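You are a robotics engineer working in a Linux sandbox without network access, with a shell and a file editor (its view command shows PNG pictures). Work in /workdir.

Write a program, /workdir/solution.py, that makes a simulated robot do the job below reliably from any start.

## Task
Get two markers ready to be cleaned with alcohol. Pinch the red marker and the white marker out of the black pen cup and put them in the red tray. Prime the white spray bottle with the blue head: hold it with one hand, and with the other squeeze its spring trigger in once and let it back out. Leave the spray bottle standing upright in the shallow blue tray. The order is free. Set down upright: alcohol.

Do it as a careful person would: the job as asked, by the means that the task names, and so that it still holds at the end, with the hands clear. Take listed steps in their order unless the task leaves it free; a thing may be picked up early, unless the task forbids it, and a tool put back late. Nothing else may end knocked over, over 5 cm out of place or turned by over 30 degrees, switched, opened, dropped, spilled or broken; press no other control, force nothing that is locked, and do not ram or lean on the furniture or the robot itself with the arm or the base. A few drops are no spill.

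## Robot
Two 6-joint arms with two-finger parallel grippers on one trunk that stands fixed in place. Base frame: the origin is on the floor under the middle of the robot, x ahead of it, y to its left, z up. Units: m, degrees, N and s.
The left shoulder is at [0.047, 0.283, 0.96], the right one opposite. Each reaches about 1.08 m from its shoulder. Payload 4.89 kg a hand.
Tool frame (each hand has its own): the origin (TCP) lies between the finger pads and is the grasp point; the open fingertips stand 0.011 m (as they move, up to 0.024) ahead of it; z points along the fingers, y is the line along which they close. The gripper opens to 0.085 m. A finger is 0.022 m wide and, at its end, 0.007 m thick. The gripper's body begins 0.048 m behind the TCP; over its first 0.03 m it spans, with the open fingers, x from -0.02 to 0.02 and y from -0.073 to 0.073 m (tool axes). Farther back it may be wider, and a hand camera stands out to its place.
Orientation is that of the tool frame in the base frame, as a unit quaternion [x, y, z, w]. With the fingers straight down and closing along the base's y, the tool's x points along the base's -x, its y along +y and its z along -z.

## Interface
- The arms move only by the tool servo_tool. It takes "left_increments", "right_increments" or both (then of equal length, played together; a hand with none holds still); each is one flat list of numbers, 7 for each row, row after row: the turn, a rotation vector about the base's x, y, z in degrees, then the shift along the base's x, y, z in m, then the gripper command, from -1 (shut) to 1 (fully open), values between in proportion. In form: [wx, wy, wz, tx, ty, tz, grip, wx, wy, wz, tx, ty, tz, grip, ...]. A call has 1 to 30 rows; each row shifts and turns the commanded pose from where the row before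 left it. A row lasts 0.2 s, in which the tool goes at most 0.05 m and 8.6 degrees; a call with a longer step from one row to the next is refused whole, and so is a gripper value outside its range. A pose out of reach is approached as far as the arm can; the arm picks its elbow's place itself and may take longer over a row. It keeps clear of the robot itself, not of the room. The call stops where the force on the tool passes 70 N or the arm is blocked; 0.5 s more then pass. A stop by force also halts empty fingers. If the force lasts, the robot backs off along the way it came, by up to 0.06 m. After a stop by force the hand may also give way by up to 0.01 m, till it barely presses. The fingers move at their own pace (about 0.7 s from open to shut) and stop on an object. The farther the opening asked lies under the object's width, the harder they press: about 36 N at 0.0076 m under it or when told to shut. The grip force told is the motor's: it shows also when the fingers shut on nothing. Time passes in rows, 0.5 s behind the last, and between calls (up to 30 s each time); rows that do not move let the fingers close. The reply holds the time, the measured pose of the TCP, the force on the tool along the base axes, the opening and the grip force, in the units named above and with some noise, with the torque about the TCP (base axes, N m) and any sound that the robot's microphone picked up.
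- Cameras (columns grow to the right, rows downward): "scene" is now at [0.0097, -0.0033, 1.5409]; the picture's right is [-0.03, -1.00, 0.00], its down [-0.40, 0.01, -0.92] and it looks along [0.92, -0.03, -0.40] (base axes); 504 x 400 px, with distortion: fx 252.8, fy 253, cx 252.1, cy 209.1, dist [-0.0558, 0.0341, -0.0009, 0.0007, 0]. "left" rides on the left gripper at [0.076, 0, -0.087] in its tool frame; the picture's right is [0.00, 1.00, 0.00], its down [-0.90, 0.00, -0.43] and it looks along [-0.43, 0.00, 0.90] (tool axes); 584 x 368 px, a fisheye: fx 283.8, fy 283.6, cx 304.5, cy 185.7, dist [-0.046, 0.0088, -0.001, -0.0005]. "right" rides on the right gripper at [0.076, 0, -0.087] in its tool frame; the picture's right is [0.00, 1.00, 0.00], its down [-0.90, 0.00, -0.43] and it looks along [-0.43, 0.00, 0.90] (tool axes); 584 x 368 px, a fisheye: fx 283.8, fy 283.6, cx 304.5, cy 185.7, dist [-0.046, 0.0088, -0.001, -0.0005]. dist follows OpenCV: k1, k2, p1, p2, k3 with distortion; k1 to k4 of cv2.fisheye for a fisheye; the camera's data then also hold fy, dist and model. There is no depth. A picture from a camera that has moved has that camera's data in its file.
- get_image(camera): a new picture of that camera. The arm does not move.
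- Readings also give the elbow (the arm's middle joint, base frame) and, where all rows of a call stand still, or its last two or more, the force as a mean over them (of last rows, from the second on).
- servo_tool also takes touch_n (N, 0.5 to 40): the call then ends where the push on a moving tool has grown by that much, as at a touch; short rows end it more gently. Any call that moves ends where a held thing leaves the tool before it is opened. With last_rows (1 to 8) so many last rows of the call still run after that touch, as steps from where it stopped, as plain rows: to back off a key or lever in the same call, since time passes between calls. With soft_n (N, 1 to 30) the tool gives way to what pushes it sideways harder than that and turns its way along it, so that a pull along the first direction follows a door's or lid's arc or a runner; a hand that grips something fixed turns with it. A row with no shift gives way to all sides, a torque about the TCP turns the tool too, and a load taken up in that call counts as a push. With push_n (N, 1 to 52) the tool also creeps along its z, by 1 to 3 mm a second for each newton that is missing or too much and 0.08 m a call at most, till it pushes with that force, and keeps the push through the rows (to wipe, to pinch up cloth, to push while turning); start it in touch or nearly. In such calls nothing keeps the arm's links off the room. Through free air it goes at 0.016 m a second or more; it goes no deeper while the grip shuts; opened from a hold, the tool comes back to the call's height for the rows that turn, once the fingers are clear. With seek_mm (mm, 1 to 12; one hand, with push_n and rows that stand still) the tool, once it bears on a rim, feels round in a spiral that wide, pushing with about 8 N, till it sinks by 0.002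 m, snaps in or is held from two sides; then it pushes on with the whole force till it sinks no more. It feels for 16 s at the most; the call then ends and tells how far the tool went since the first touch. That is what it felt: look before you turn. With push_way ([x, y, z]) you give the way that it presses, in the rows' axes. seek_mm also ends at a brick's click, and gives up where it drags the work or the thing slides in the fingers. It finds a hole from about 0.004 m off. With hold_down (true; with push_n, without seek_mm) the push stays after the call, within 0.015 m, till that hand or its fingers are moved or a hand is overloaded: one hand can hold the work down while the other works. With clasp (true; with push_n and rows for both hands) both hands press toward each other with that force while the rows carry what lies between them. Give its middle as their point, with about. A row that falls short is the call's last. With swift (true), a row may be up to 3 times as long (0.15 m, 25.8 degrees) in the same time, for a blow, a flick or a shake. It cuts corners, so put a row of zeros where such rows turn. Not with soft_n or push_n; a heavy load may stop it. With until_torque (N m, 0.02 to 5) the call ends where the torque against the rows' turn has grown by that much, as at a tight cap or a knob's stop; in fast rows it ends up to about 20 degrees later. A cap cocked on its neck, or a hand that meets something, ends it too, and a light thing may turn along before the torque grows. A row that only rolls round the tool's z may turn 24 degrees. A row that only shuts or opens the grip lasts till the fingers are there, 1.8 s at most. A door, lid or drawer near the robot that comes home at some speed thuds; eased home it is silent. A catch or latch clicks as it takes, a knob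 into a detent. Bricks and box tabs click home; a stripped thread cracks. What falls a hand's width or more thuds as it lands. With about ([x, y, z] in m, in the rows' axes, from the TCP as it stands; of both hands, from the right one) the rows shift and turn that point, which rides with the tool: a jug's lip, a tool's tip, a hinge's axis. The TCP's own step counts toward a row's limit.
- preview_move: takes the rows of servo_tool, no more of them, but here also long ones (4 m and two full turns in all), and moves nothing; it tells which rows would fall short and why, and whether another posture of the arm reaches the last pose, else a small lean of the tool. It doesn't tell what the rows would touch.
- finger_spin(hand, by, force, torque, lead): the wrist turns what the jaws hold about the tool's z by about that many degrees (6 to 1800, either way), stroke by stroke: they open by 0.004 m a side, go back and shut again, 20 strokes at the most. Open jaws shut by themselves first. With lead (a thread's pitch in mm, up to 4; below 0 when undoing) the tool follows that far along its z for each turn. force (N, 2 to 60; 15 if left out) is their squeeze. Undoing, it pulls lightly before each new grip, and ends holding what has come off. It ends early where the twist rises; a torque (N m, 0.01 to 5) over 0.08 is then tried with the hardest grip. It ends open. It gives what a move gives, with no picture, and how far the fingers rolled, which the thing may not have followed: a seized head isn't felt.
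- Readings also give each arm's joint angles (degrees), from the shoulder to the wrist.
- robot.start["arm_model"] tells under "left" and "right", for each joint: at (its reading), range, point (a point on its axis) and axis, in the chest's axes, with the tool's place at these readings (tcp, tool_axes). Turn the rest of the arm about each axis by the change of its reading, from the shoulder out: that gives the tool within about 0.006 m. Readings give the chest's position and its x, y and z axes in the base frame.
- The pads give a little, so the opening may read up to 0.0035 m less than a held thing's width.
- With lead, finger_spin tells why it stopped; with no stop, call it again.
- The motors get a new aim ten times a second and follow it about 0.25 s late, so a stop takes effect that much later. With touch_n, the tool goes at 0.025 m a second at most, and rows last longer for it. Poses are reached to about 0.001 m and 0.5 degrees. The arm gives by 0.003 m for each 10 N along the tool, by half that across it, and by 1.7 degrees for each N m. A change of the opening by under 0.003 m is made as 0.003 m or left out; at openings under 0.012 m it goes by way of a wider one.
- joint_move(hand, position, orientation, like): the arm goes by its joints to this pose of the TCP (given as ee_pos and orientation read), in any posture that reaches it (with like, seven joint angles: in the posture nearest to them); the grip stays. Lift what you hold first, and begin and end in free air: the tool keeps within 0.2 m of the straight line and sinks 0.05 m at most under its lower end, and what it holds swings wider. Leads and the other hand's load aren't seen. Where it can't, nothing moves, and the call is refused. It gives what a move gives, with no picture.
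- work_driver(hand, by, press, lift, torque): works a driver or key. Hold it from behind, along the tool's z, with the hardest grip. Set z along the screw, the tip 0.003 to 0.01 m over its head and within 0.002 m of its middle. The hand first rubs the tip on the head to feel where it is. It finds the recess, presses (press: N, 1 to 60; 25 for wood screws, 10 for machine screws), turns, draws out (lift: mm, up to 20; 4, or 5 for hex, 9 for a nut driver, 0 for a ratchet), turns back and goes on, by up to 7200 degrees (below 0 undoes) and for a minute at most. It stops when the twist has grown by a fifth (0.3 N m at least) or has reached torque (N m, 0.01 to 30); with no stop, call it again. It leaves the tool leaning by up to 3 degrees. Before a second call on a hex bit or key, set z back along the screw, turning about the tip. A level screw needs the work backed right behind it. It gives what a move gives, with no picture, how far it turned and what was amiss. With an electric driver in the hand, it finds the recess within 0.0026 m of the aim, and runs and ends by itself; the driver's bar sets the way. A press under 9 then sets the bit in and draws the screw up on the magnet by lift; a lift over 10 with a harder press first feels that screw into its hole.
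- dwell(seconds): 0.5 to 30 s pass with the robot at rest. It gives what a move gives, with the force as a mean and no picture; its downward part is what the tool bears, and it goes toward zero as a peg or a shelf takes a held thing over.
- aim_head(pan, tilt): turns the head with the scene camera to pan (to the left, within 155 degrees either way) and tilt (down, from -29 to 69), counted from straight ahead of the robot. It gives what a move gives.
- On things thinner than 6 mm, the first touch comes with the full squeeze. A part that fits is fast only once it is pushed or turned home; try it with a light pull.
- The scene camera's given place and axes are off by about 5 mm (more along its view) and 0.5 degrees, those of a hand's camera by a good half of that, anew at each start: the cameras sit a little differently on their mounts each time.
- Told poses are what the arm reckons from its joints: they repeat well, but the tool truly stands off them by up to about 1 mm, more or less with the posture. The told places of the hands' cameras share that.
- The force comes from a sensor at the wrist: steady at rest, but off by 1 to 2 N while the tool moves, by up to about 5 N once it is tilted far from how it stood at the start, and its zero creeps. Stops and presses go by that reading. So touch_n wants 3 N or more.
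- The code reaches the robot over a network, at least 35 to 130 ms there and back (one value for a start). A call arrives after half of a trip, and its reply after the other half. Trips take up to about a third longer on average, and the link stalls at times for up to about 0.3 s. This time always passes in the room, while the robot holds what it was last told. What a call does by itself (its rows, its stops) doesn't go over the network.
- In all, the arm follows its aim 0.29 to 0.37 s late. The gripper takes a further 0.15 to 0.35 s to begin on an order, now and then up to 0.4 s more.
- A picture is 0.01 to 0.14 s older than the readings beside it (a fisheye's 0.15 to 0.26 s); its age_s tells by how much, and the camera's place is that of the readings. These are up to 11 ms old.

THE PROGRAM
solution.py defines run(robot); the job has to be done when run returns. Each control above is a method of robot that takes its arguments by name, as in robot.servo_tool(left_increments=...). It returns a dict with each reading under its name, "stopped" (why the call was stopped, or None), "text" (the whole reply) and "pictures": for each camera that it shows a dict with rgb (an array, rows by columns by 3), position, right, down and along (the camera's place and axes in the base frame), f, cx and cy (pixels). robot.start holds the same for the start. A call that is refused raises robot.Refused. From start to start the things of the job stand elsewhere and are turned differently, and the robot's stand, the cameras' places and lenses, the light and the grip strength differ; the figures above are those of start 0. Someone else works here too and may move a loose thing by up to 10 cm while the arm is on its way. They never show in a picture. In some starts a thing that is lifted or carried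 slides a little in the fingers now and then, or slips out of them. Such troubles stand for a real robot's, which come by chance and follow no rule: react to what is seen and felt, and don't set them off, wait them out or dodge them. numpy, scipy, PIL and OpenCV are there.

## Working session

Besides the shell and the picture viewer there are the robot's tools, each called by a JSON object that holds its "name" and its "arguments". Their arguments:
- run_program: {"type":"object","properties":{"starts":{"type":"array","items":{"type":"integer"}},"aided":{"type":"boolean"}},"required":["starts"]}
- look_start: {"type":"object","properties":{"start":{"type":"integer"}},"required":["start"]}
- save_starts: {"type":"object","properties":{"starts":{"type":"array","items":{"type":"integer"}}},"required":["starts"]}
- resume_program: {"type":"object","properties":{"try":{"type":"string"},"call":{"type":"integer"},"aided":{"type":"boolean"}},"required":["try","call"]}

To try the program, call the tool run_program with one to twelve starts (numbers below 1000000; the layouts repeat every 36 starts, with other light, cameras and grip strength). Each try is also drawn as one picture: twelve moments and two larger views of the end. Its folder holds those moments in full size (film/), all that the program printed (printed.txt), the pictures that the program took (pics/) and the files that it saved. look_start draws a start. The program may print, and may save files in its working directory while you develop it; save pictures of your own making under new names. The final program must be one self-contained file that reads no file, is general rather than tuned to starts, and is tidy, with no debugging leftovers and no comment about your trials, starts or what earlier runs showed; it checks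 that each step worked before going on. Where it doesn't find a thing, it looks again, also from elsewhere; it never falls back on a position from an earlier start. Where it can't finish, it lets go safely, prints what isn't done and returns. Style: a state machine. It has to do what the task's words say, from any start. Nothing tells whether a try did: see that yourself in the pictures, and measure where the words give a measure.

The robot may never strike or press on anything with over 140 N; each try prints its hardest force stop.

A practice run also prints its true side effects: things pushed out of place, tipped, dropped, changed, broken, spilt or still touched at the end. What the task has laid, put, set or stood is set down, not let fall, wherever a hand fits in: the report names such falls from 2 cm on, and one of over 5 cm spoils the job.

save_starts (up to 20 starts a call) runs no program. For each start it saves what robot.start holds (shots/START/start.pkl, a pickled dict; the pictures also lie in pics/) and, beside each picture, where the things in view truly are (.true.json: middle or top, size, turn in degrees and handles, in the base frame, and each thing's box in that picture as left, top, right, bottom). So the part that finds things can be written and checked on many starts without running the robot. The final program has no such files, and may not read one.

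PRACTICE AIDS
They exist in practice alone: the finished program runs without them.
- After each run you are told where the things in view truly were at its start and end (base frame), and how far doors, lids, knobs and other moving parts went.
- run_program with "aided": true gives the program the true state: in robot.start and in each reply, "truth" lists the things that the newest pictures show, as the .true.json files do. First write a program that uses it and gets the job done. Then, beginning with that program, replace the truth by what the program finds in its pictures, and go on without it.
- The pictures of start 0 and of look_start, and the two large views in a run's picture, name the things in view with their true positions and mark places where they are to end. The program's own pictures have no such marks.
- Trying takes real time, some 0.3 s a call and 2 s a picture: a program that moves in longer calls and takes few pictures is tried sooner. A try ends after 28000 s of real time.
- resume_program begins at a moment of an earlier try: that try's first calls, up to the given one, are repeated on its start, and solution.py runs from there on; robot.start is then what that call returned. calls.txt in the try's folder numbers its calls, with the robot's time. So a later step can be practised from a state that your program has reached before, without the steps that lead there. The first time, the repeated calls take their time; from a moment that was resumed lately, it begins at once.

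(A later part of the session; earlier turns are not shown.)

{"name": "run_program", "arguments": {"starts": [88,89,90,91,92,93,94,95], "aided": true}}

```text
start 88: the program ran to its end; ended at 672 s after 234 calls; force stops 0; side effects: none; picture: runs/019_start88/film.png
truly, at the start (base frame, m): alcohol sprayer middle [0.683, 0.094, 1.156], turned -23.0 degrees; alcohol sprayer trigger middle [0.656, 0.105, 1.217], turned to -0.0 degrees (shut 0.0, open 20.0); marker pen middle [0.824, 0.18, 1.129], turned 0.0 degrees; red tray middle [0.671, 0.449, 1.067], turned -78.0 degrees; marker pen middle [0.803, 0.192, 1.129], turned 0.0 degrees
truly, at the end (base frame, m): alcohol sprayer middle [0.851, -0.416, 1.16], turned -120.0 degrees; alcohol sprayer trigger middle [0.866, -0.39, 1.221], turned to -0.0 degrees (shut 0.0, open 20.0); drip tray top [0.851, -0.426, 1.054], turned -31.0 degrees; marker pen middle [0.65, 0.443, 1.061], turned 11.0 degrees; red tray middle [0.671, 0.449, 1.067], turned -78.0 degrees; marker pen middle [0.681, 0.451, 1.061], turned 11.0 degrees
truly, parts that move: alcohol sprayer trigger turns from 0 (shut) to 20 (open) degrees: -0 at the start, -0 to 20 on the way, -0 at the end
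SHIFT lay_marker [-0.046 -0.032 -0.   ]
LAY_MARKER: the red tray is not where it was
SHIFT stand_bottle [-0.09   0.037 -0.   ]
Both markers lie in the red tray, and the primed spray bottle stands in the blue tray.

start 89: the program ran to its end; ended at 626 s after 216 calls; force stops 0; side effects: none; picture: runs/019_start89/film.png
truly, at the start (base frame, m): alcohol sprayer middle [0.812, -0.146, 1.156], turned 53.0 degrees; drip tray top [0.844, -0.405, 1.054], turned -101.0 degrees; marker pen middle [0.774, 0.18, 1.129], turned 0.0 degrees; red tray middle [0.872, 0.534, 1.067], turned 136.0 degrees; marker pen middle [0.753, 0.192, 1.129], turned 0.0 degrees; pen cup middle [0.76, 0.18, 1.097], turned 0.0 degrees
truly, at the end (base frame, m): alcohol sprayer middle [0.839, -0.392, 1.16], turned -11.0 degrees; alcohol sprayer trigger middle [0.81, -0.387, 1.221], turned to -0.0 degrees (shut 0.0, open 20.0); drip tray top [0.844, -0.405, 1.054], turned -101.0 degrees; marker pen middle [0.856, 0.519, 1.061], turned -134.0 degrees; red tray middle [0.871, 0.532, 1.067], turned 136.0 degrees; marker pen middle [0.891, 0.553, 1.061], turned 48.0 degrees
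truly, parts that move: alcohol sprayer trigger turns from 0 (shut) to 20 (open) degrees: -0 at the start, -0 to 20 on the way, -0 at the end
SHIFT lay_marker [ 0.022  0.045 -0.   ]
LAY_MARKER: the red tray is not where it was
SHIFT take_bottle [ 0.007  0.03  -0.   ]
TAKE_BOTTLE: the spray bottle is not where it was
Both markers lie in the red tray, and the primed spray bottle stands in the blue tray.

start 90: the program ran to its end; ended at 967 s after 344 calls; force stops 0; side effects: none; picture: runs/019_start90/film.png
truly, at the start (base frame, m): alcohol sprayer middle [0.724, -0.047, 1.156], turned -177.0 degrees; alcohol sprayer trigger middle [0.754, -0.045, 1.217], turned to -0.0 degrees (shut 0.0, open 20.0); drip tray top [0.646, -0.238, 1.054], turned -24.0 degrees; marker pen middle [0.774, 0.13, 1.129], turned 0.0 degrees; red tray middle [0.709, 0.357, 1.067], turned 109.0 degrees; marker pen middle [0.753, 0.142, 1.129], turned 0.0 degrees; wet resin figure middle [0.591, -0.214, 1.08], turned 156.0 degrees; drip tray middle [0.646, -0.238, 1.062], turned -24.0 degrees; pen cup middle [0.76, 0.13, 1.097], turned 0.0 degrees; wet resin figure middle [0.683, -0.254, 1.08], turned 156.0 degrees
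truly, at the end (base frame, m): alcohol sprayer middle [0.656, -0.209, 1.16], turned -128.0 degrees; alcohol sprayer trigger middle [0.674, -0.186, 1.221], turned to -0.0 degrees (shut 0.0, open 20.0); drip tray top [0.646, -0.238, 1.054], turned -24.0 degrees; marker pen middle [0.746, 0.076, 1.119], turned 21.0 degrees; red tray middle [0.709, 0.357, 1.067], turned 109.0 degrees; marker pen middle [0.691, 0.349, 1.061], turned 19.0 degrees
truly, parts that move: alcohol sprayer trigger turns from 0 (shut) to 20 (open) degrees: -0 at the start, -0 to 20 on the way, -0 at the end
SHIFT pinch_marker [ 0.019 -0.056 -0.   ]
PINCH_MARKER: the white marker is not where it was
PINCH_MARKER: the fingers shut at 0.000 m, which is not the white marker
MEASURE: the red marker is not where it should be
MEASURE: the red marker is not where it should be
MEASURE: the red marker is not where it should be
MEASURE: the red marker is not where it should be
SEARCH: nowhere to be seen: the red marker
MEASURE: the red marker is not where it should be
MEASURE: the red marker is not where it should be
MEASURE: the red marker is not where it should be
SEARCH: nowhere to be seen: the red marker
SHIFT stand_bottle [ 0.037 -0.04  -0.   ]
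STAND_BOTTLE: the blue tray is not where it was
Not done: the red marker is not in the red tray.

start 91: the program ran to its end; ended at 729 s after 251 calls; force stops 0; side effects: none; picture: runs/019_start91/film.png
truly, at the start (base frame, m): alcohol sprayer middle [1.007, -0.018, 1.156], turned -131.0 degrees; alcohol sprayer trigger middle [1.027, 0.005, 1.217], turned to -0.0 degrees (shut 0.0, open 20.0); drip tray top [0.772, -0.464, 1.054], turned -105.0 degrees; marker pen middle [0.874, 0.13, 1.129], turned 0.0 degrees; red tray middle [0.834, 0.388, 1.067], turned 44.0 degrees; marker pen middle [0.853, 0.142, 1.129], turned 0.0 degrees
truly, at the end (base frame, m): alcohol sprayer middle [0.781, -0.458, 1.16], turned 157.0 degrees; alcohol sprayer trigger middle [0.809, -0.469, 1.221], turned to -0.0 degrees (shut 0.0, open 20.0); drip tray top [0.772, -0.464, 1.054], turned -105.0 degrees; marker pen middle [0.866, 0.378, 1.061], turned -45.0 degrees; red tray middle [0.834, 0.388, 1.067], turned 44.0 degrees; marker pen middle [0.825, 0.394, 1.061], turned -45.0 degrees
truly, parts that move: alcohol sprayer trigger turns from 0 (shut) to 20 (open) degrees: -0 at the start, -0 to 20 on the way, -0 at the end
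SHIFT pinch_marker [ 0.087 -0.04  -0.   ]
PINCH_MARKER: the left arm did not arrive: it fell short
SURVEY: the left arm did not arrive: it fell short
SHIFT lay_marker [-0.039  0.038 -0.   ]
LAY_MARKER: the red tray is not where it was
Both markers lie in the red tray, and the primed spray bottle stands in the blue tray.

start 92: the program ran to its end; ended at 1031 s after 360 calls; force stops 0; side effects: pen cup was pushed out of place; picture: runs/019_start92/film.png
truly, at the start (base frame, m): alcohol sprayer middle [1.035, -0.126, 1.156], turned -151.0 degrees; alcohol sprayer trigger middle [1.061, -0.111, 1.217], turned to -0.0 degrees (shut 0.0, open 20.0); drip tray top [0.731, -0.311, 1.054], turned -124.0 degrees; marker pen middle [0.774, 0.08, 1.129], turned 0.0 degrees; red tray middle [0.6, 0.414, 1.067], turned -18.0 degrees; marker pen middle [0.753, 0.092, 1.129], turned 0.0 degrees; wet resin figure middle [0.709, -0.344, 1.08], turned 56.0 degrees; drip tray middle [0.731, -0.311, 1.062], turned -124.0 degrees; wet resin figure middle [0.764, -0.261, 1.08], turned 56.0 degrees
truly, at the end (base frame, m): alcohol sprayer middle [0.731, -0.3, 1.16], turned 162.0 degrees; alcohol sprayer trigger middle [0.759, -0.31, 1.221], turned to -0.0 degrees (shut 0.0, open 20.0); drip tray top [0.731, -0.311, 1.054], turned -124.0 degrees; marker pen middle [0.607, 0.434, 1.061], turned -108.0 degrees; red tray middle [0.6, 0.414, 1.067], turned -18.0 degrees; marker pen middle [0.594, 0.387, 1.061], turned 75.0 degrees
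truly, parts that move: alcohol sprayer trigger turns from 0 (shut) to 20 (open) degrees: -0 at the start, -0 to 20 on the way, -0 at the end
SHIFT pinch_marker [ 0.049  0.022 -0.   ]
PINCH_MARKER: the white marker is not where it was
MEASURE: the white marker is not where it should be
MEASURE: the white marker is not where it should be
MEASURE: the white marker is not where it should be
MEASURE: the white marker is not where it should be
PINCH_MARKER: the red marker is not where it was
SHIFT lay_marker [-0.033  0.003 -0.   ]
LAY_MARKER: the red tray is not where it was
LAY_MARKER: the red marker slipped out of the left hand
Both markers lie in the red tray, and the primed spray bottle stands in the blue tray.

start 93: the program ran to its end; ended at 1074 s after 309 calls; force stops 0; side effects: solvent tipped; pen cup was pushed out of place; picture: runs/019_start93/film.png
truly, at the start (base frame, m): alcohol sprayer middle [0.831, -0.131, 1.156], turned -80.0 degrees; alcohol sprayer trigger middle [0.826, -0.101, 1.217], turned to -0.0 degrees (shut 0.0, open 20.0); drip tray top [0.842, -0.423, 1.054], turned 130.0 degrees; marker pen middle [0.874, 0.13, 1.129], turned 0.0 degrees; red tray middle [0.727, 0.476, 1.067], turned 173.0 degrees; marker pen middle [0.853, 0.142, 1.129], turned 0.0 degrees
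truly, at the end (base frame, m): alcohol sprayer middle [0.932, -0.142, 1.075], turned -90.0 degrees; alcohol sprayer trigger middle [0.992, -0.112, 1.075], turned to -0.0 degrees (shut 0.0, open 20.0); drip tray top [0.842, -0.423, 1.054], turned 130.0 degrees; marker pen middle [0.731, 0.496, 1.061], turned -97.0 degrees; red tray middle [0.727, 0.476, 1.067], turned 173.0 degrees; marker pen middle [0.724, 0.455, 1.061], turned -98.0 degrees
truly, parts that move: alcohol sprayer trigger turns from 0 (shut) to 20 (open) degrees: -0 at the start, -0 to -0 on the way, -0 at the end
SHIFT pinch_marker [-0.049 -0.038 -0.   ]
PINCH_MARKER: the white marker is not where it was
PINCH_MARKER: the red marker is not where it was
PINCH_MARKER: the red marker is not where it was
SHIFT take_bottle [-0.03  0.08 -0.  ]
TAKE_BOTTLE: the spray bottle is not where it was
PUT_ASIDE: the spray bottle slipped out of the right hand
TAKE_BOTTLE: there is no way to grip the bottle
TAKE_BOTTLE: there is no way to grip the bottle
TAKE_BOTTLE: there is no way to grip the bottle
TAKE_BOTTLE: there is no way to grip the bottle
TAKE_BOTTLE: there is no way to grip the bottle
TAKE_BOTTLE: there is no way to grip the bottle
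TAKE_BOTTLE: there is no way to grip the bottle
TAKE_BOTTLE: there is no way to grip the bottle
TAKE_BOTTLE: there is no way to grip the bottle
TAKE_BOTTLE: there is no way to grip the bottle
Not done: the spray bottle is not primed; the spray bottle does not stand in the blue tray.

start 94: the program ran to its end; ended at 1098 s after 362 calls; force stops 0; side effects: none; picture: runs/019_start94/film.png
truly, at the start (base frame, m): alcohol sprayer middle [0.96, -0.013, 1.156], turned 46.0 degrees; alcohol sprayer trigger middle [0.939, -0.034, 1.217], turned to -0.0 degrees (shut 0.0, open 20.0); drip tray top [0.818, -0.358, 1.054], turned -86.0 degrees; marker pen middle [0.824, 0.18, 1.129], turned 0.0 degrees; red tray middle [0.833, 0.41, 1.067], turned 33.0 degrees; marker pen middle [0.803, 0.192, 1.129], turned 0.0 degrees; pen cup middle [0.81, 0.18, 1.097], turned 0.0 degrees
truly, at the end (base frame, m): alcohol sprayer middle [0.787, -0.347, 1.16], turned -11.0 degrees; alcohol sprayer trigger middle [0.758, -0.342, 1.221], turned to -0.0 degrees (shut 0.0, open 20.0); marker pen middle [0.841, 0.396, 1.061], turned -57.0 degrees; red tray middle [0.833, 0.41, 1.067], turned 33.0 degrees; marker pen middle [0.821, 0.426, 1.061], turned 122.0 degrees
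truly, parts that move: alcohol sprayer trigger turns from 0 (shut) to 20 (open) degrees: -0 at the start, -0 to 20 on the way, -0 at the end
SHIFT lay_marker [ 0.068  0.004 -0.   ]
LAY_MARKER: the red tray is not where it was
SHIFT stand_bottle [ 0.022  0.038 -0.   ]
STAND_BOTTLE: the blue tray is not where it was
STAND_BOTTLE: the spray bottle has slid far in the right hand
Both markers lie in the red tray, and the primed spray bottle stands in the blue tray.

start 95: the program ran to its end; ended at 789 s after 264 calls; force stops 0; side effects: none; picture: runs/019_start95/film.png
truly, at the start (base frame, m): alcohol sprayer middle [0.847, -0.05, 1.156], turned 131.0 degrees; alcohol sprayer trigger middle [0.866, -0.073, 1.217], turned to -0.0 degrees (shut 0.0, open 20.0); drip tray top [0.819, -0.372, 1.054], turned 39.0 degrees; marker pen middle [0.824, 0.18, 1.129], turned 0.0 degrees; red tray middle [0.849, 0.525, 1.067], turned 80.0 degrees; marker pen middle [0.803, 0.192, 1.129], turned 0.0 degrees
truly, at the end (base frame, m): alcohol sprayer middle [0.817, -0.388, 1.16], turned 124.0 degrees; alcohol sprayer trigger middle [0.833, -0.413, 1.221], turned to -0.0 degrees (shut 0.0, open 20.0); drip tray top [0.819, -0.372, 1.054], turned 39.0 degrees; marker pen middle [0.832, 0.525, 1.061], turned -9.0 degrees; red tray middle [0.849, 0.525, 1.067], turned 80.0 degrees; marker pen middle [0.872, 0.523, 1.061], turned 170.0 degrees
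truly, parts that move: alcohol sprayer trigger turns from 0 (shut) to 20 (open) degrees: -0 at the start, -0 to 20 on the way, -0 at the end
SHIFT pinch_marker [ 0.032 -0.061 -0.   ]
PINCH_MARKER: the white marker is not where it was
PINCH_MARKER: the white marker slipped out of the left hand
SHIFT stand_bottle [ 0.025  0.026 -0.   ]
STAND_BOTTLE: the blue tray is not where it was
Both markers lie in the red tray, and the primed spray bottle stands in the blue tray.
```

```bash
cd /workdir; for s in 90 92; do echo "### $s"; sed -n '/SHIFT pinch/,$p' runs/019_start$s/log.txt | grep -v "^  \[\|^        \|cpu\|LAST\|== choose" | cut -c1-150 | head -17; done; echo "### 93"; sed -n '/SHIFT take/,$p' runs/019_start93/log.txt | grep -v "cpu\|LAST\|== choose" | cut -c1-170 | head -24
```

```text
### 90
SHIFT pinch_marker [ 0.019 -0.056 -0.   ]
== pinch_marker
  * moved? white marker True 0.15/0.46 d25
SETBACK the white marker is not where it was
== recover
== survey
== measure
  * measure white marker [0.753, 0.14, 1.131] z[-0.01, 0.04, 1.0] y121 0.41/1.00 ERR [0, -2, 2] off 3
== pinch_marker
  * moved? white marker False 0.47/1.00 d2
SETBACK the fingers shut at 0.000 m, which is not the white marker
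== recover
== survey
== measure
  * measure white marker [0.751, 0.094, 1.129] z[0.0, 0.0, 1.0] y0 0.84/0.44 ERR [0, -1, 0] off 1
== pinch_marker
  * moved? white marker False 0.39/0.72 d13
### 92
SHIFT pinch_marker [ 0.049  0.022 -0.   ]
== pinch_marker
  * moved? white marker True 0.40/0.44 d20
SETBACK the white marker is not where it was
== recover
== survey
== measure
  * measure white marker [0.802, 0.114, 1.129] z[0.0, 0.0, 1.0] y0 - ERR [28, 34, 0] off 44
  * measure white marker [0.802, 0.114, 1.129] z[0.0, 0.0, 1.0] y0 - ERR [28, 34, 0] off 44
SETBACK the white marker is not where it should be
== recover
== survey
== search
  * locate white marker [0.657, -0.289, 1.057] z[0.55, 0.83, 0.0] y56 0.58/0.99 ERR [-117, -369, -72] off 393
== measure
  * measure white marker [0.657, -0.289, 1.057] z[0.55, 0.83, 0.0] y56 - ERR [-117, -369, -72] off 393
  * measure white marker [0.657, -0.289, 1.057] z[0.55, 0.83, 0.0] y56 - ERR [-117, -369, -72] off 393
### 93
SHIFT take_bottle [-0.03  0.08 -0.  ]
== take_bottle
  [169] servo_tool t=477.0 [('l', 19)] L[0.3372, 0.3549, 1.4575] 0.0848/0.1 R[0.3371, -0.3555, 1.4573] 0.0853/0.0 
  [170] servo_tool t=481.2 [('r', 17)] L[0.3372, 0.3549, 1.4575] 0.0848/0.1 R[0.4365, -0.2528, 1.4883] 0.0853/0.1 
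  [171] joint_move t=483.1 [] L[0.3373, 0.3548, 1.4575] 0.0848/0.0 R[0.5653, -0.3425, 1.6194] 0.0853/0.0 
  [172] servo_tool t=488.2 [('r', 22)] L[0.3372, 0.3549, 1.4575] 0.0848/0.0 R[0.7061, -0.0743, 1.1404] 0.0853/0.0 
  [173] get_image right
  * moved? spray bottle True 0.03/0.61 d24
SETBACK the spray bottle is not where it was
== recover
  [174] servo_tool t=493.3 [('r', 20)] L[0.3373, 0.3549, 1.4575] 0.0848/0.1 R[0.6193, -0.088, 1.1557] 0.0853/0.0 
== survey
  [175] servo_tool t=498.0 [('r', 20)] L[0.3373, 0.3548, 1.4575] 0.0848/0.1 R[0.5474, -0.4115, 1.531] 0.0853/0.0 
  [176] aim_head t=499.2 [] L[0.3372, 0.3549, 1.4575] 0.0848/0.0 R[0.5473, -0.4116, 1.5311] 0.0853/0.1 
  [177] get_image scene
  * locate spray bottle [0.837, -0.146, 1.05] z[0.0, 0.0, 1.0] y101 0.61/0.95 ERR [4, -6, 0] off 7
== measure
  [178] servo_tool t=504.6 [('r', 17)] L[0.3373, 0.3549, 1.4575] 0.0848/0.1 R[0.6779, -0.1803, 1.2145] 0.0853/0.1 
  [179] get_image right
  [180] servo_tool t=508.3 [('r', 14)] L[0.3374, 0.3548, 1.4575] 0.0848/0.1 R[0.7511, -0.2866, 1.1845] 0.0853/0.0 
  [181] get_image right
  [182] servo_tool t=513.1 [('r', 19)] L[0.3372, 0.3549, 1.4575] 0.0848/0.1 R[0.5643, -0.3413, 1.6192] 0.0853/0.1 
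  [183] joint_move t=515.0 [] L[0.3371, 0.355, 1.4575] 0.0848/0.0 R[0.4366, -0.252, 1.4884] 0.0853/0.1 
  [184] servo_tool t=519.5 [('r', 19)] L[0.3372, 0.3549, 1.4575] 0.0848/0.0 R[0.5229, -0.238, 1.3367] 0.0853/0.1 
```

```bash
cd /workdir && wc -l src/*.py && cat src/g_job.py
```

```text
  277 src/a_head.py
  147 src/b_arm.py
  153 src/c_world.py
  314 src/d_plan.py
  139 src/e_drive.py
  359 src/f_sight.py
  404 src/g_job.py
 1793 total
# ---------------------------------------------------------------- the job

class State(Enum):
    SURVEY = auto()
    SEARCH = auto()
    MEASURE = auto()
    CHOOSE = auto()
    PINCH_MARKER = auto()
    LAY_MARKER = auto()
    TAKE_BOTTLE = auto()
    PRIME_BOTTLE = auto()
    STAND_BOTTLE = auto()
    PUT_ASIDE = auto()
    RECOVER = auto()
    FINISH = auto()
    DONE = auto()


MOST_SETBACKS, MOST_STEPS = 14, 220
SQUEEZE, SQUEEZED = 0.040, (0.044, 0.055)


class Job:
    """The state machine. Each state has a method of its name, which returns the next state."""

    def __init__(self, robot):
        self.world = World()
        self.driver = Driver(robot, self.world)
        self.eyes = Eyes(robot, self.world)
        self.front = robot.start["head pan, tilt"][0]
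        self.grips, self.grip = all_grips(self.world), None
        self.set_down, self.primed = set(), False
        self.missed = []
        self.mapped = False

    def run(self):
        state, setbacks, steps = State.SEARCH, 0, 0
        while state is not State.DONE:
            steps += 1
            if setbacks > MOST_SETBACKS or steps > MOST_STEPS:
                state = State.FINISH
            try:
                state = getattr(self, state.name.lower())()
            except Setback as setback:
                print(f"{state.name}: {setback}")
                state, setbacks = State.RECOVER, setbacks + 1
                self.world.unrest = min(0.3 * setbacks, 2.0)

    @property
    def wanted(self):
        """The things of the job, but for those that two whole searches have not found."""
        return [thing for thing in self.world.fixtures + self.world.markers if self.missed.count(thing) < 2]

    @property
    def missing(self):
        return [thing for thing in self.wanted if thing.pose is None]

    @property
    def waiting(self):
        """The markers that are still to be laid in the red tray."""
        return [marker for marker in self.world.markers if marker.measured and not self.delivered(marker, self.world.red_tray)]

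    def choose(self):
        world = self.world
        if self.missing:
            return State.SEARCH
        if not all(thing.measured for thing in self.wanted):
            return State.MEASURE
        if self.waiting and world.cup.measured and world.red_tray.measured:
            return State.PINCH_MARKER
        if world.bottle.measured and world.blue_tray.measured:
            if not (self.primed and self.delivered(world.bottle, world.blue_tray)):
                return State.TAKE_BOTTLE
        return State.FINISH

    def delivered(self, thing, tray):
        """Whether the thing was set down by hand and is seen to rest in the tray, the bottle upright."""
        return (thing in self.set_down and thing.measured and np.all(tray.surrounds(placed(thing.pose, thing.shape.load[:, :3])))
                and (thing.upright or thing is not self.world.bottle))

    # Looking

    @property
    def holder(self):
        return next((arm for arm in self.world.arms if arm.held), None)

    def park_others(self, arm=None):
        for other in self.world.arms:
            if other is not arm and not other.held:
                self.driver.park(other)

    def glance(self, turn=0.0):
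        self.driver.aim_head(self.front + turn)
        return self.eyes.shoot("scene")

    def inspect(self, target, distance, elevation, subjects=(), count=3):
        """Pictures of a place, taken by a hand camera from different sides."""
        arms, pictures = self.world.arms, []
        for _ in range(count):
            sights = [unit(target - picture.position) for picture in pictures]
            arm, joints = plan_view(self.world, arms, target, distance, elevation, subjects, sights)
            arms = [arm]
            self.park_others(arm)
            self.driver.set_width(arm, OPEN)
            self.driver.travel(arm, joints)
            pictures.append(self.eyes.shoot(arm.name))
        return pictures

    def confirm(self, thing, picture):
        if self.eyes.has_moved(thing, [picture], 0.012):
            self.world.mistrust(thing)
            raise Setback(f"the {thing.name} is not where it was")

    def survey(self):
        """Checks from the head that nothing has been moved, and places anew what has."""
        self.park_others()
        pictures = [self.glance()]
        for thing in self.world.things([self.holder and self.holder.held]):
            if thing in self.world.fixtures:
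                if thing.doubt < ROUGH and self.eyes.has_moved(thing, pictures, 0.04):
                    self.world.mistrust(thing)
                if thing.doubt == ROUGH:
                    self.eyes.locate(thing, pictures)
        return State.PUT_ASIDE if self.holder else State.CHOOSE

    def search(self):
        """Looks for what is missing: from the head, then with a hand camera from high over the desk."""
        world = self.world
        self.park_others()
        for turns in ((25, 0, -25), (-65, -45), (45, 65)):
            if missing := [thing for thing in self.missing if thing in world.fixtures]:
                pictures = [self.glance(turn) for turn in turns]
                if not self.mapped:
                    self.eyes.map_desk(pictures)
                    self.mapped = True
                for thing in missing:
                    self.eyes.locate(thing, pictures)
        for marker in world.markers:
            if marker in self.missing and not marker.misses and world.cup.pose is not None:
                marker.pose, marker.doubt = shifted(world.cup.pose, MARKER_HALF * UP), ROUGH
        turn, reach = combinations([0, 28, -28], [0.7, 0.95])
        places = reach[:, None] * way(self.front + turn) + DESK * UP
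        if last_seen := [thing.misses[0] for thing in self.missing if thing.misses]:
            places = places[np.argsort(cdist(places, last_seen).min(axis=1))]
        for place in places:
            if self.missing:
                pictures = self.inspect(place, 0.45, 65, count=1)
                for thing in self.missing:
                    self.eyes.locate(thing, pictures)
        if missing := self.missing:
            self.missed += missing
            for thing in missing:
                thing.misses = []
            raise Setback("nowhere to be seen: " + ", ".join(f"the {thing.name}" for thing in missing))
        return State.CHOOSE

    def measure(self):
        """Measures the first thing whose pose is in doubt, and the markers beside it."""
        world = self.world
        thing = next(thing for thing in self.wanted if not thing.measured)
        place, tall = world.floor(thing.middle), thing.middle[2] > DESK + 0.04
        markers = [marker for marker in world.things() if marker in world.markers and np.linalg.norm(world.floor(marker.place) - place) < 0.06]
        pictures = self.inspect(place + 0.11 * tall * UP, 0.27, 35 if tall else 60, [thing, *markers])
        for subject in [thing, *markers]:
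            if not subject.measured:
                self.eyes.measure(subject, pictures)
        if thing.measured and np.linalg.norm(world.floor(thing.middle) - place) > 0.06:
            thing.doubt = SLIGHT
        elif not thing.measured:
            thing.misses.append(world.floor(thing.place))
            thing.pose = None
            raise Setback(f"the {thing.name} is not where it should be")
        return State.CHOOSE

    # Carrying

    def first_route(self, poses):
        """The number of the first of these tool poses to which the held thing can be carried, and the legs that lead there."""
        arm = self.holder
        upright = arm.held is self.world.bottle and arm.held.pose[2, 2] > 0.9
        for number, pose in enumerate(poses):
            for level in (True,) if upright else (True, False):
                if legs := self.world.route(arm, arm.inverse(pose, arm.flipped), level):
                    return number, legs
        raise Setback(f"there is no way to carry the {arm.held.name}")

    def carry_in_view(self, legs=None, earlier=()):
        """Carries the held thing along the legs, if any, and returns a picture of it from the other hand."""
        arm, viewer = self.holder, self.world.other(self.holder)
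        legs = legs or [np.array([arm.joints] * 2)]
        target = placed(arm.forward(legs[-1][-1]), arm.load[:, :3]).mean(axis=0)
        elevation = 25 if arm.held is self.world.bottle else 45
        sights = [unit(target - picture.position) for picture in earlier]
        try:
            _, joints = plan_view(self.world, [viewer], target, 0.3, elevation, [arm.held], sights, legs)
        except Setback:
            joints = REST[viewer.flipped]
        self.driver.set_width(viewer, OPEN)
        self.driver.travel(viewer, joints)
        self.driver.follow(arm, legs)
        return self.eyes.shoot(viewer.name)

    def has_slid(self, side_view):
        """Whether the held thing has slid in the fingers. A view from another side makes sure, and tells how it sits."""
        arm = self.holder
        own_view = self.eyes.shoot(arm.name)
        if self.eyes.find_slid(arm, own_view, [side_view]) is None:
            return False
        pose = self.eyes.find_slid(arm, own_view, [side_view, self.carry_in_view(earlier=[side_view])])
        if pose is None:
            return False
        arm.held.pose, arm.hold = pose, np.linalg.inv(arm.pose) @ pose
        if arm.held is self.world.bottle:
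            self.grip = self.grip.slid()
        return True

    def let_down(self, pose, tray=None):
        """Lowers the held thing till it is borne, at about this pose of the tool, lets go and draws the hand clear."""
        driver, arm = self.driver, self.holder
        thing = arm.held
        early = driver.feel(arm, shifted(pose, 0.012 * UP), TOUCH)
        if early and tray:
            self.world.mistrust(tray)
            raise Setback(f"the {thing.name} touched something above the floor of the {tray.name}")
        if not early and not driver.feel(arm, shifted(pose, -0.015 * UP), TOUCH, step=0.002):
            raise Setback(f"the {thing.name} did not touch down")
        driver.straight(arm, shifted(arm.pose, 0.0007 * UP))
        self.set_down.add(thing)
        if thing is self.world.bottle:
            self.leave_bottle(arm)
        else:
            driver.release(arm, PINCH_RELEASE)
            driver.straight(arm, shifted(arm.pose, LAY_HOVER * UP))

    def leave_bottle(self, arm):
        """Opens the hand and draws it back. Where the bottle has slid, the fingers first come out from under its head."""
        driver = self.driver
        excess = arm.pose[2, 3] - self.world.floor(arm.held.place)[2] - max(self.grip.first_pose[2, 3], BELOW_TRIGGER)
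        if excess > 0.004 and arm.width < 2 * NECK_RADIUS + 0.006:
            driver.release(arm, NARROW)
            driver.feel(arm, shifted(arm.pose, -excess * UP), TOUCH)
        driver.release(arm, self.grip.opening)
        driver.straight(arm, backed(arm.pose, GRIP_RUN), 0.3)

    def put_aside(self):
        """Puts the held thing on bare desk, where it can be taken anew."""
        world, arm = self.world, self.holder
        self.has_slid(self.carry_in_view())
        self.park_others()
        if arm.held is world.bottle:
            feet = plan_regrip(world, self.grip, self.remaining_costs())
            poses, hover = [foot @ self.grip.pose for foot in itertools.islice(feet, 8)], GRIP_LIFT
        else:
            poses, hover = [lay.pose for lay in itertools.islice(plan_lay_aside(world, arm), 4)], LAY_HOVER
        number, legs = self.first_route(shifted(pose, hover * UP) for pose in poses)
        self.driver.follow(arm, legs)
        self.let_down(poses[number])
        return State.SURVEY

    # The markers

    def pinch_marker(self):
        world, driver, waiting = self.world, self.driver, self.waiting
        plans = [(plan, marker) for marker in waiting if (plan := plan_pinch(world, marker))]
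        if not plans:
            for marker in waiting:
                self.set_down.add(marker)
                marker.doubt = SLIGHT
            raise Setback("there is no way to pinch a marker")
        (_, arm, flipped, pose, lift), marker = min(plans, key=lambda pair: pair[0].cost)
        self.park_others(arm)
        driver.set_width(arm, PINCH_OPEN)
        driver.travel(arm, arm.inverse(backed(pose, PINCH_RUN), flipped))
        self.confirm(marker, self.eyes.shoot(arm.name))
        hold = np.linalg.inv(pose) @ marker.pose
        self.take(arm, marker, pose, 2 * MARKER_RADIUS, hold)
        for other in waiting:
            other.doubt = SLIGHT * (other is not marker)
        driver.straight(arm, shifted(arm.pose, lift))
        return State.LAY_MARKER

    def take(self, arm, thing, pose, width, hold):
        self.set_down.discard(thing)
        if self.driver.feel(arm, pose):
            self.world.mistrust(thing)
            raise Setback(f"the hand bumped into something at the {thing.name}")
        self.driver.grasp(arm, thing, width, hold)

    def lay_marker(self):
        world, arm = self.world, self.holder
        lay = plan_lay(world, arm, arm.flipped, arm.held, arm.hold, world.red_tray.pose)
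        if not lay:
            raise Setback("there is no way to lay the marker in the tray")
        picture = self.carry_in_view(self.first_route([shifted(lay.pose, LAY_HOVER * UP)])[1])
        if self.has_slid(picture):
            return State.LAY_MARKER
        self.confirm(world.red_tray, picture)
        self.let_down(lay.pose, world.red_tray)
        return State.SURVEY

    # The bottle

    def remaining_costs(self):
        """For each grip, what the rest of the job costs once the bottle is held with it, without a new grip."""
        spots = tray_spots(self.world) if self.world.blue_tray.measured else None
        return {grip: grip.cost + (plan_stand(self.world, grip, spots)[0] if spots else 0)
                if self.primed or grip.frees_trigger else np.inf for grip in self.grips}

    def take_bottle(self):
        world, driver, bottle = self.world, self.driver, self.world.bottle
        rest = self.remaining_costs()
        regrip, lying = min(*rest.values(), 100) + REGRIP_COST, not bottle.upright
        costs = [2 * grip_cost(world, grip, bottle.pose[None])[0]
                 + min(rest[grip] + 100 * lying, regrip + grip.cost + 1.5 * (not grip.frees_trigger and not self.primed))
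                 for grip in self.grips] + world.whim(len(self.grips))
        if not np.isfinite(costs.min()):
            world.mistrust(bottle)
            raise Setback("there is no way to grip the bottle")
        grip = self.grip = self.grips[costs.argmin()]
        arm, pose = grip.arm, bottle.pose @ grip.pose
        self.park_others(arm)
        driver.set_width(arm, grip.opening)
        driver.travel(arm, arm.inverse(backed(pose, GRIP_RUN), grip.flipped))
        self.confirm(bottle, self.eyes.shoot(arm.name))
        self.take(arm, bottle, pose, grip.width, np.linalg.inv(grip.pose))
        driver.straight(arm, shifted(arm.pose, GRIP_LIFT * UP))
        if lying or not (self.primed or grip.frees_trigger):
            return State.PUT_ASIDE
        return State.STAND_BOTTLE if self.primed else State.PRIME_BOTTLE

    def prime_bottle(self):
        world, driver, bottle = self.world, self.driver, self.world.bottle
        holder, presser = self.holder, world.other(self.holder)
        driver.travel(presser, REST[True])
        driver.set_width(presser, OPEN)
        plans = list(itertools.islice(plan_priming(world, self.grip), 6))
        number, legs = self.first_route(foot @ self.grip.pose for foot, _ in plans)
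        reach = plans[number][1]
        driver.follow(holder, legs)
        waiting = presser.inverse(bottle.pose @ backed(reach, TRIGGER_RUN), True)
        driver.travel(presser, waiting)
        if self.has_slid(self.eyes.shoot(presser.name)):
            return State.PRIME_BOTTLE if self.grip.frees_trigger else State.PUT_ASIDE
        driver.travel(presser, waiting)
        if driver.feel(presser, bottle.pose @ reach, TOUCH):
            raise Setback("the hand bumped into the bottle")
        try:
            driver.set_width(presser, SQUEEZE)
        finally:
            width = presser.width
            self.primed = "click" in driver.heard or SQUEEZED[0] < width < SQUEEZED[1]
            driver.set_width(presser, OPEN)
        driver.straight(presser, backed(presser.pose, TRIGGER_RUN), 0.3)
        if not self.primed:
            raise Setback(f"the trigger did not go in: the fingers shut at {width:.3f} m")
        driver.park(presser)
        return State.STAND_BOTTLE

    def stand_bottle(self):
        world = self.world
        cost, foot = plan_stand(world, self.grip, tray_spots(world))
        if foot is None or cost + self.grip.cost > min(self.remaining_costs().values()) + REGRIP_COST + 1:
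            return State.PUT_ASIDE
        picture = self.carry_in_view(self.first_route([shifted(foot, TRAY_HOVER * UP) @ self.grip.pose])[1])
        if self.has_slid(picture):
            return State.STAND_BOTTLE
        self.confirm(world.blue_tray, picture)
        self.let_down(foot @ self.grip.pose, world.blue_tray)
        return State.SURVEY

    # What goes wrong, and the end

    def recover(self):
        """Draws the hands clear. Fingers that have lost their load may have shut on a thin part of it."""
        for arm in sorted(self.world.arms, key=lambda arm: bool(arm.held)):
            if not arm.held and arm.asked_width == 0 and arm.width > 0.002:
                self.driver.let_go(arm)
            self.driver.back_out(arm)
        return State.SURVEY

    def finish(self):
        """Lets go of what is still held, parks the arms, and tells what is done."""
        world = self.world
        for _ in range(2):
            if self.holder:
                with suppress(Setback):
                    self.put_aside()
        for arm in world.arms:
            with suppress(Setback):
                if arm.held:
                    self.driver.let_go(arm)
                    self.driver.back_out(arm)
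                self.driver.park(arm)
        undone = [f"the {marker.name} is not in the red tray" for marker in world.markers
                  if not self.delivered(marker, world.red_tray)]
        undone += ["the spray bottle is not primed"] * (not self.primed)
        undone += ["the spray bottle does not stand in the blue tray"] * (not self.delivered(world.bottle, world.blue_tray))
        print("Not done: " + "; ".join(undone) + "." if undone else
              "Both markers lie in the red tray, and the primed spray bottle stands in the blue tray.")
        return State.DONE


def run(robot):
    Job(robot).run()
```

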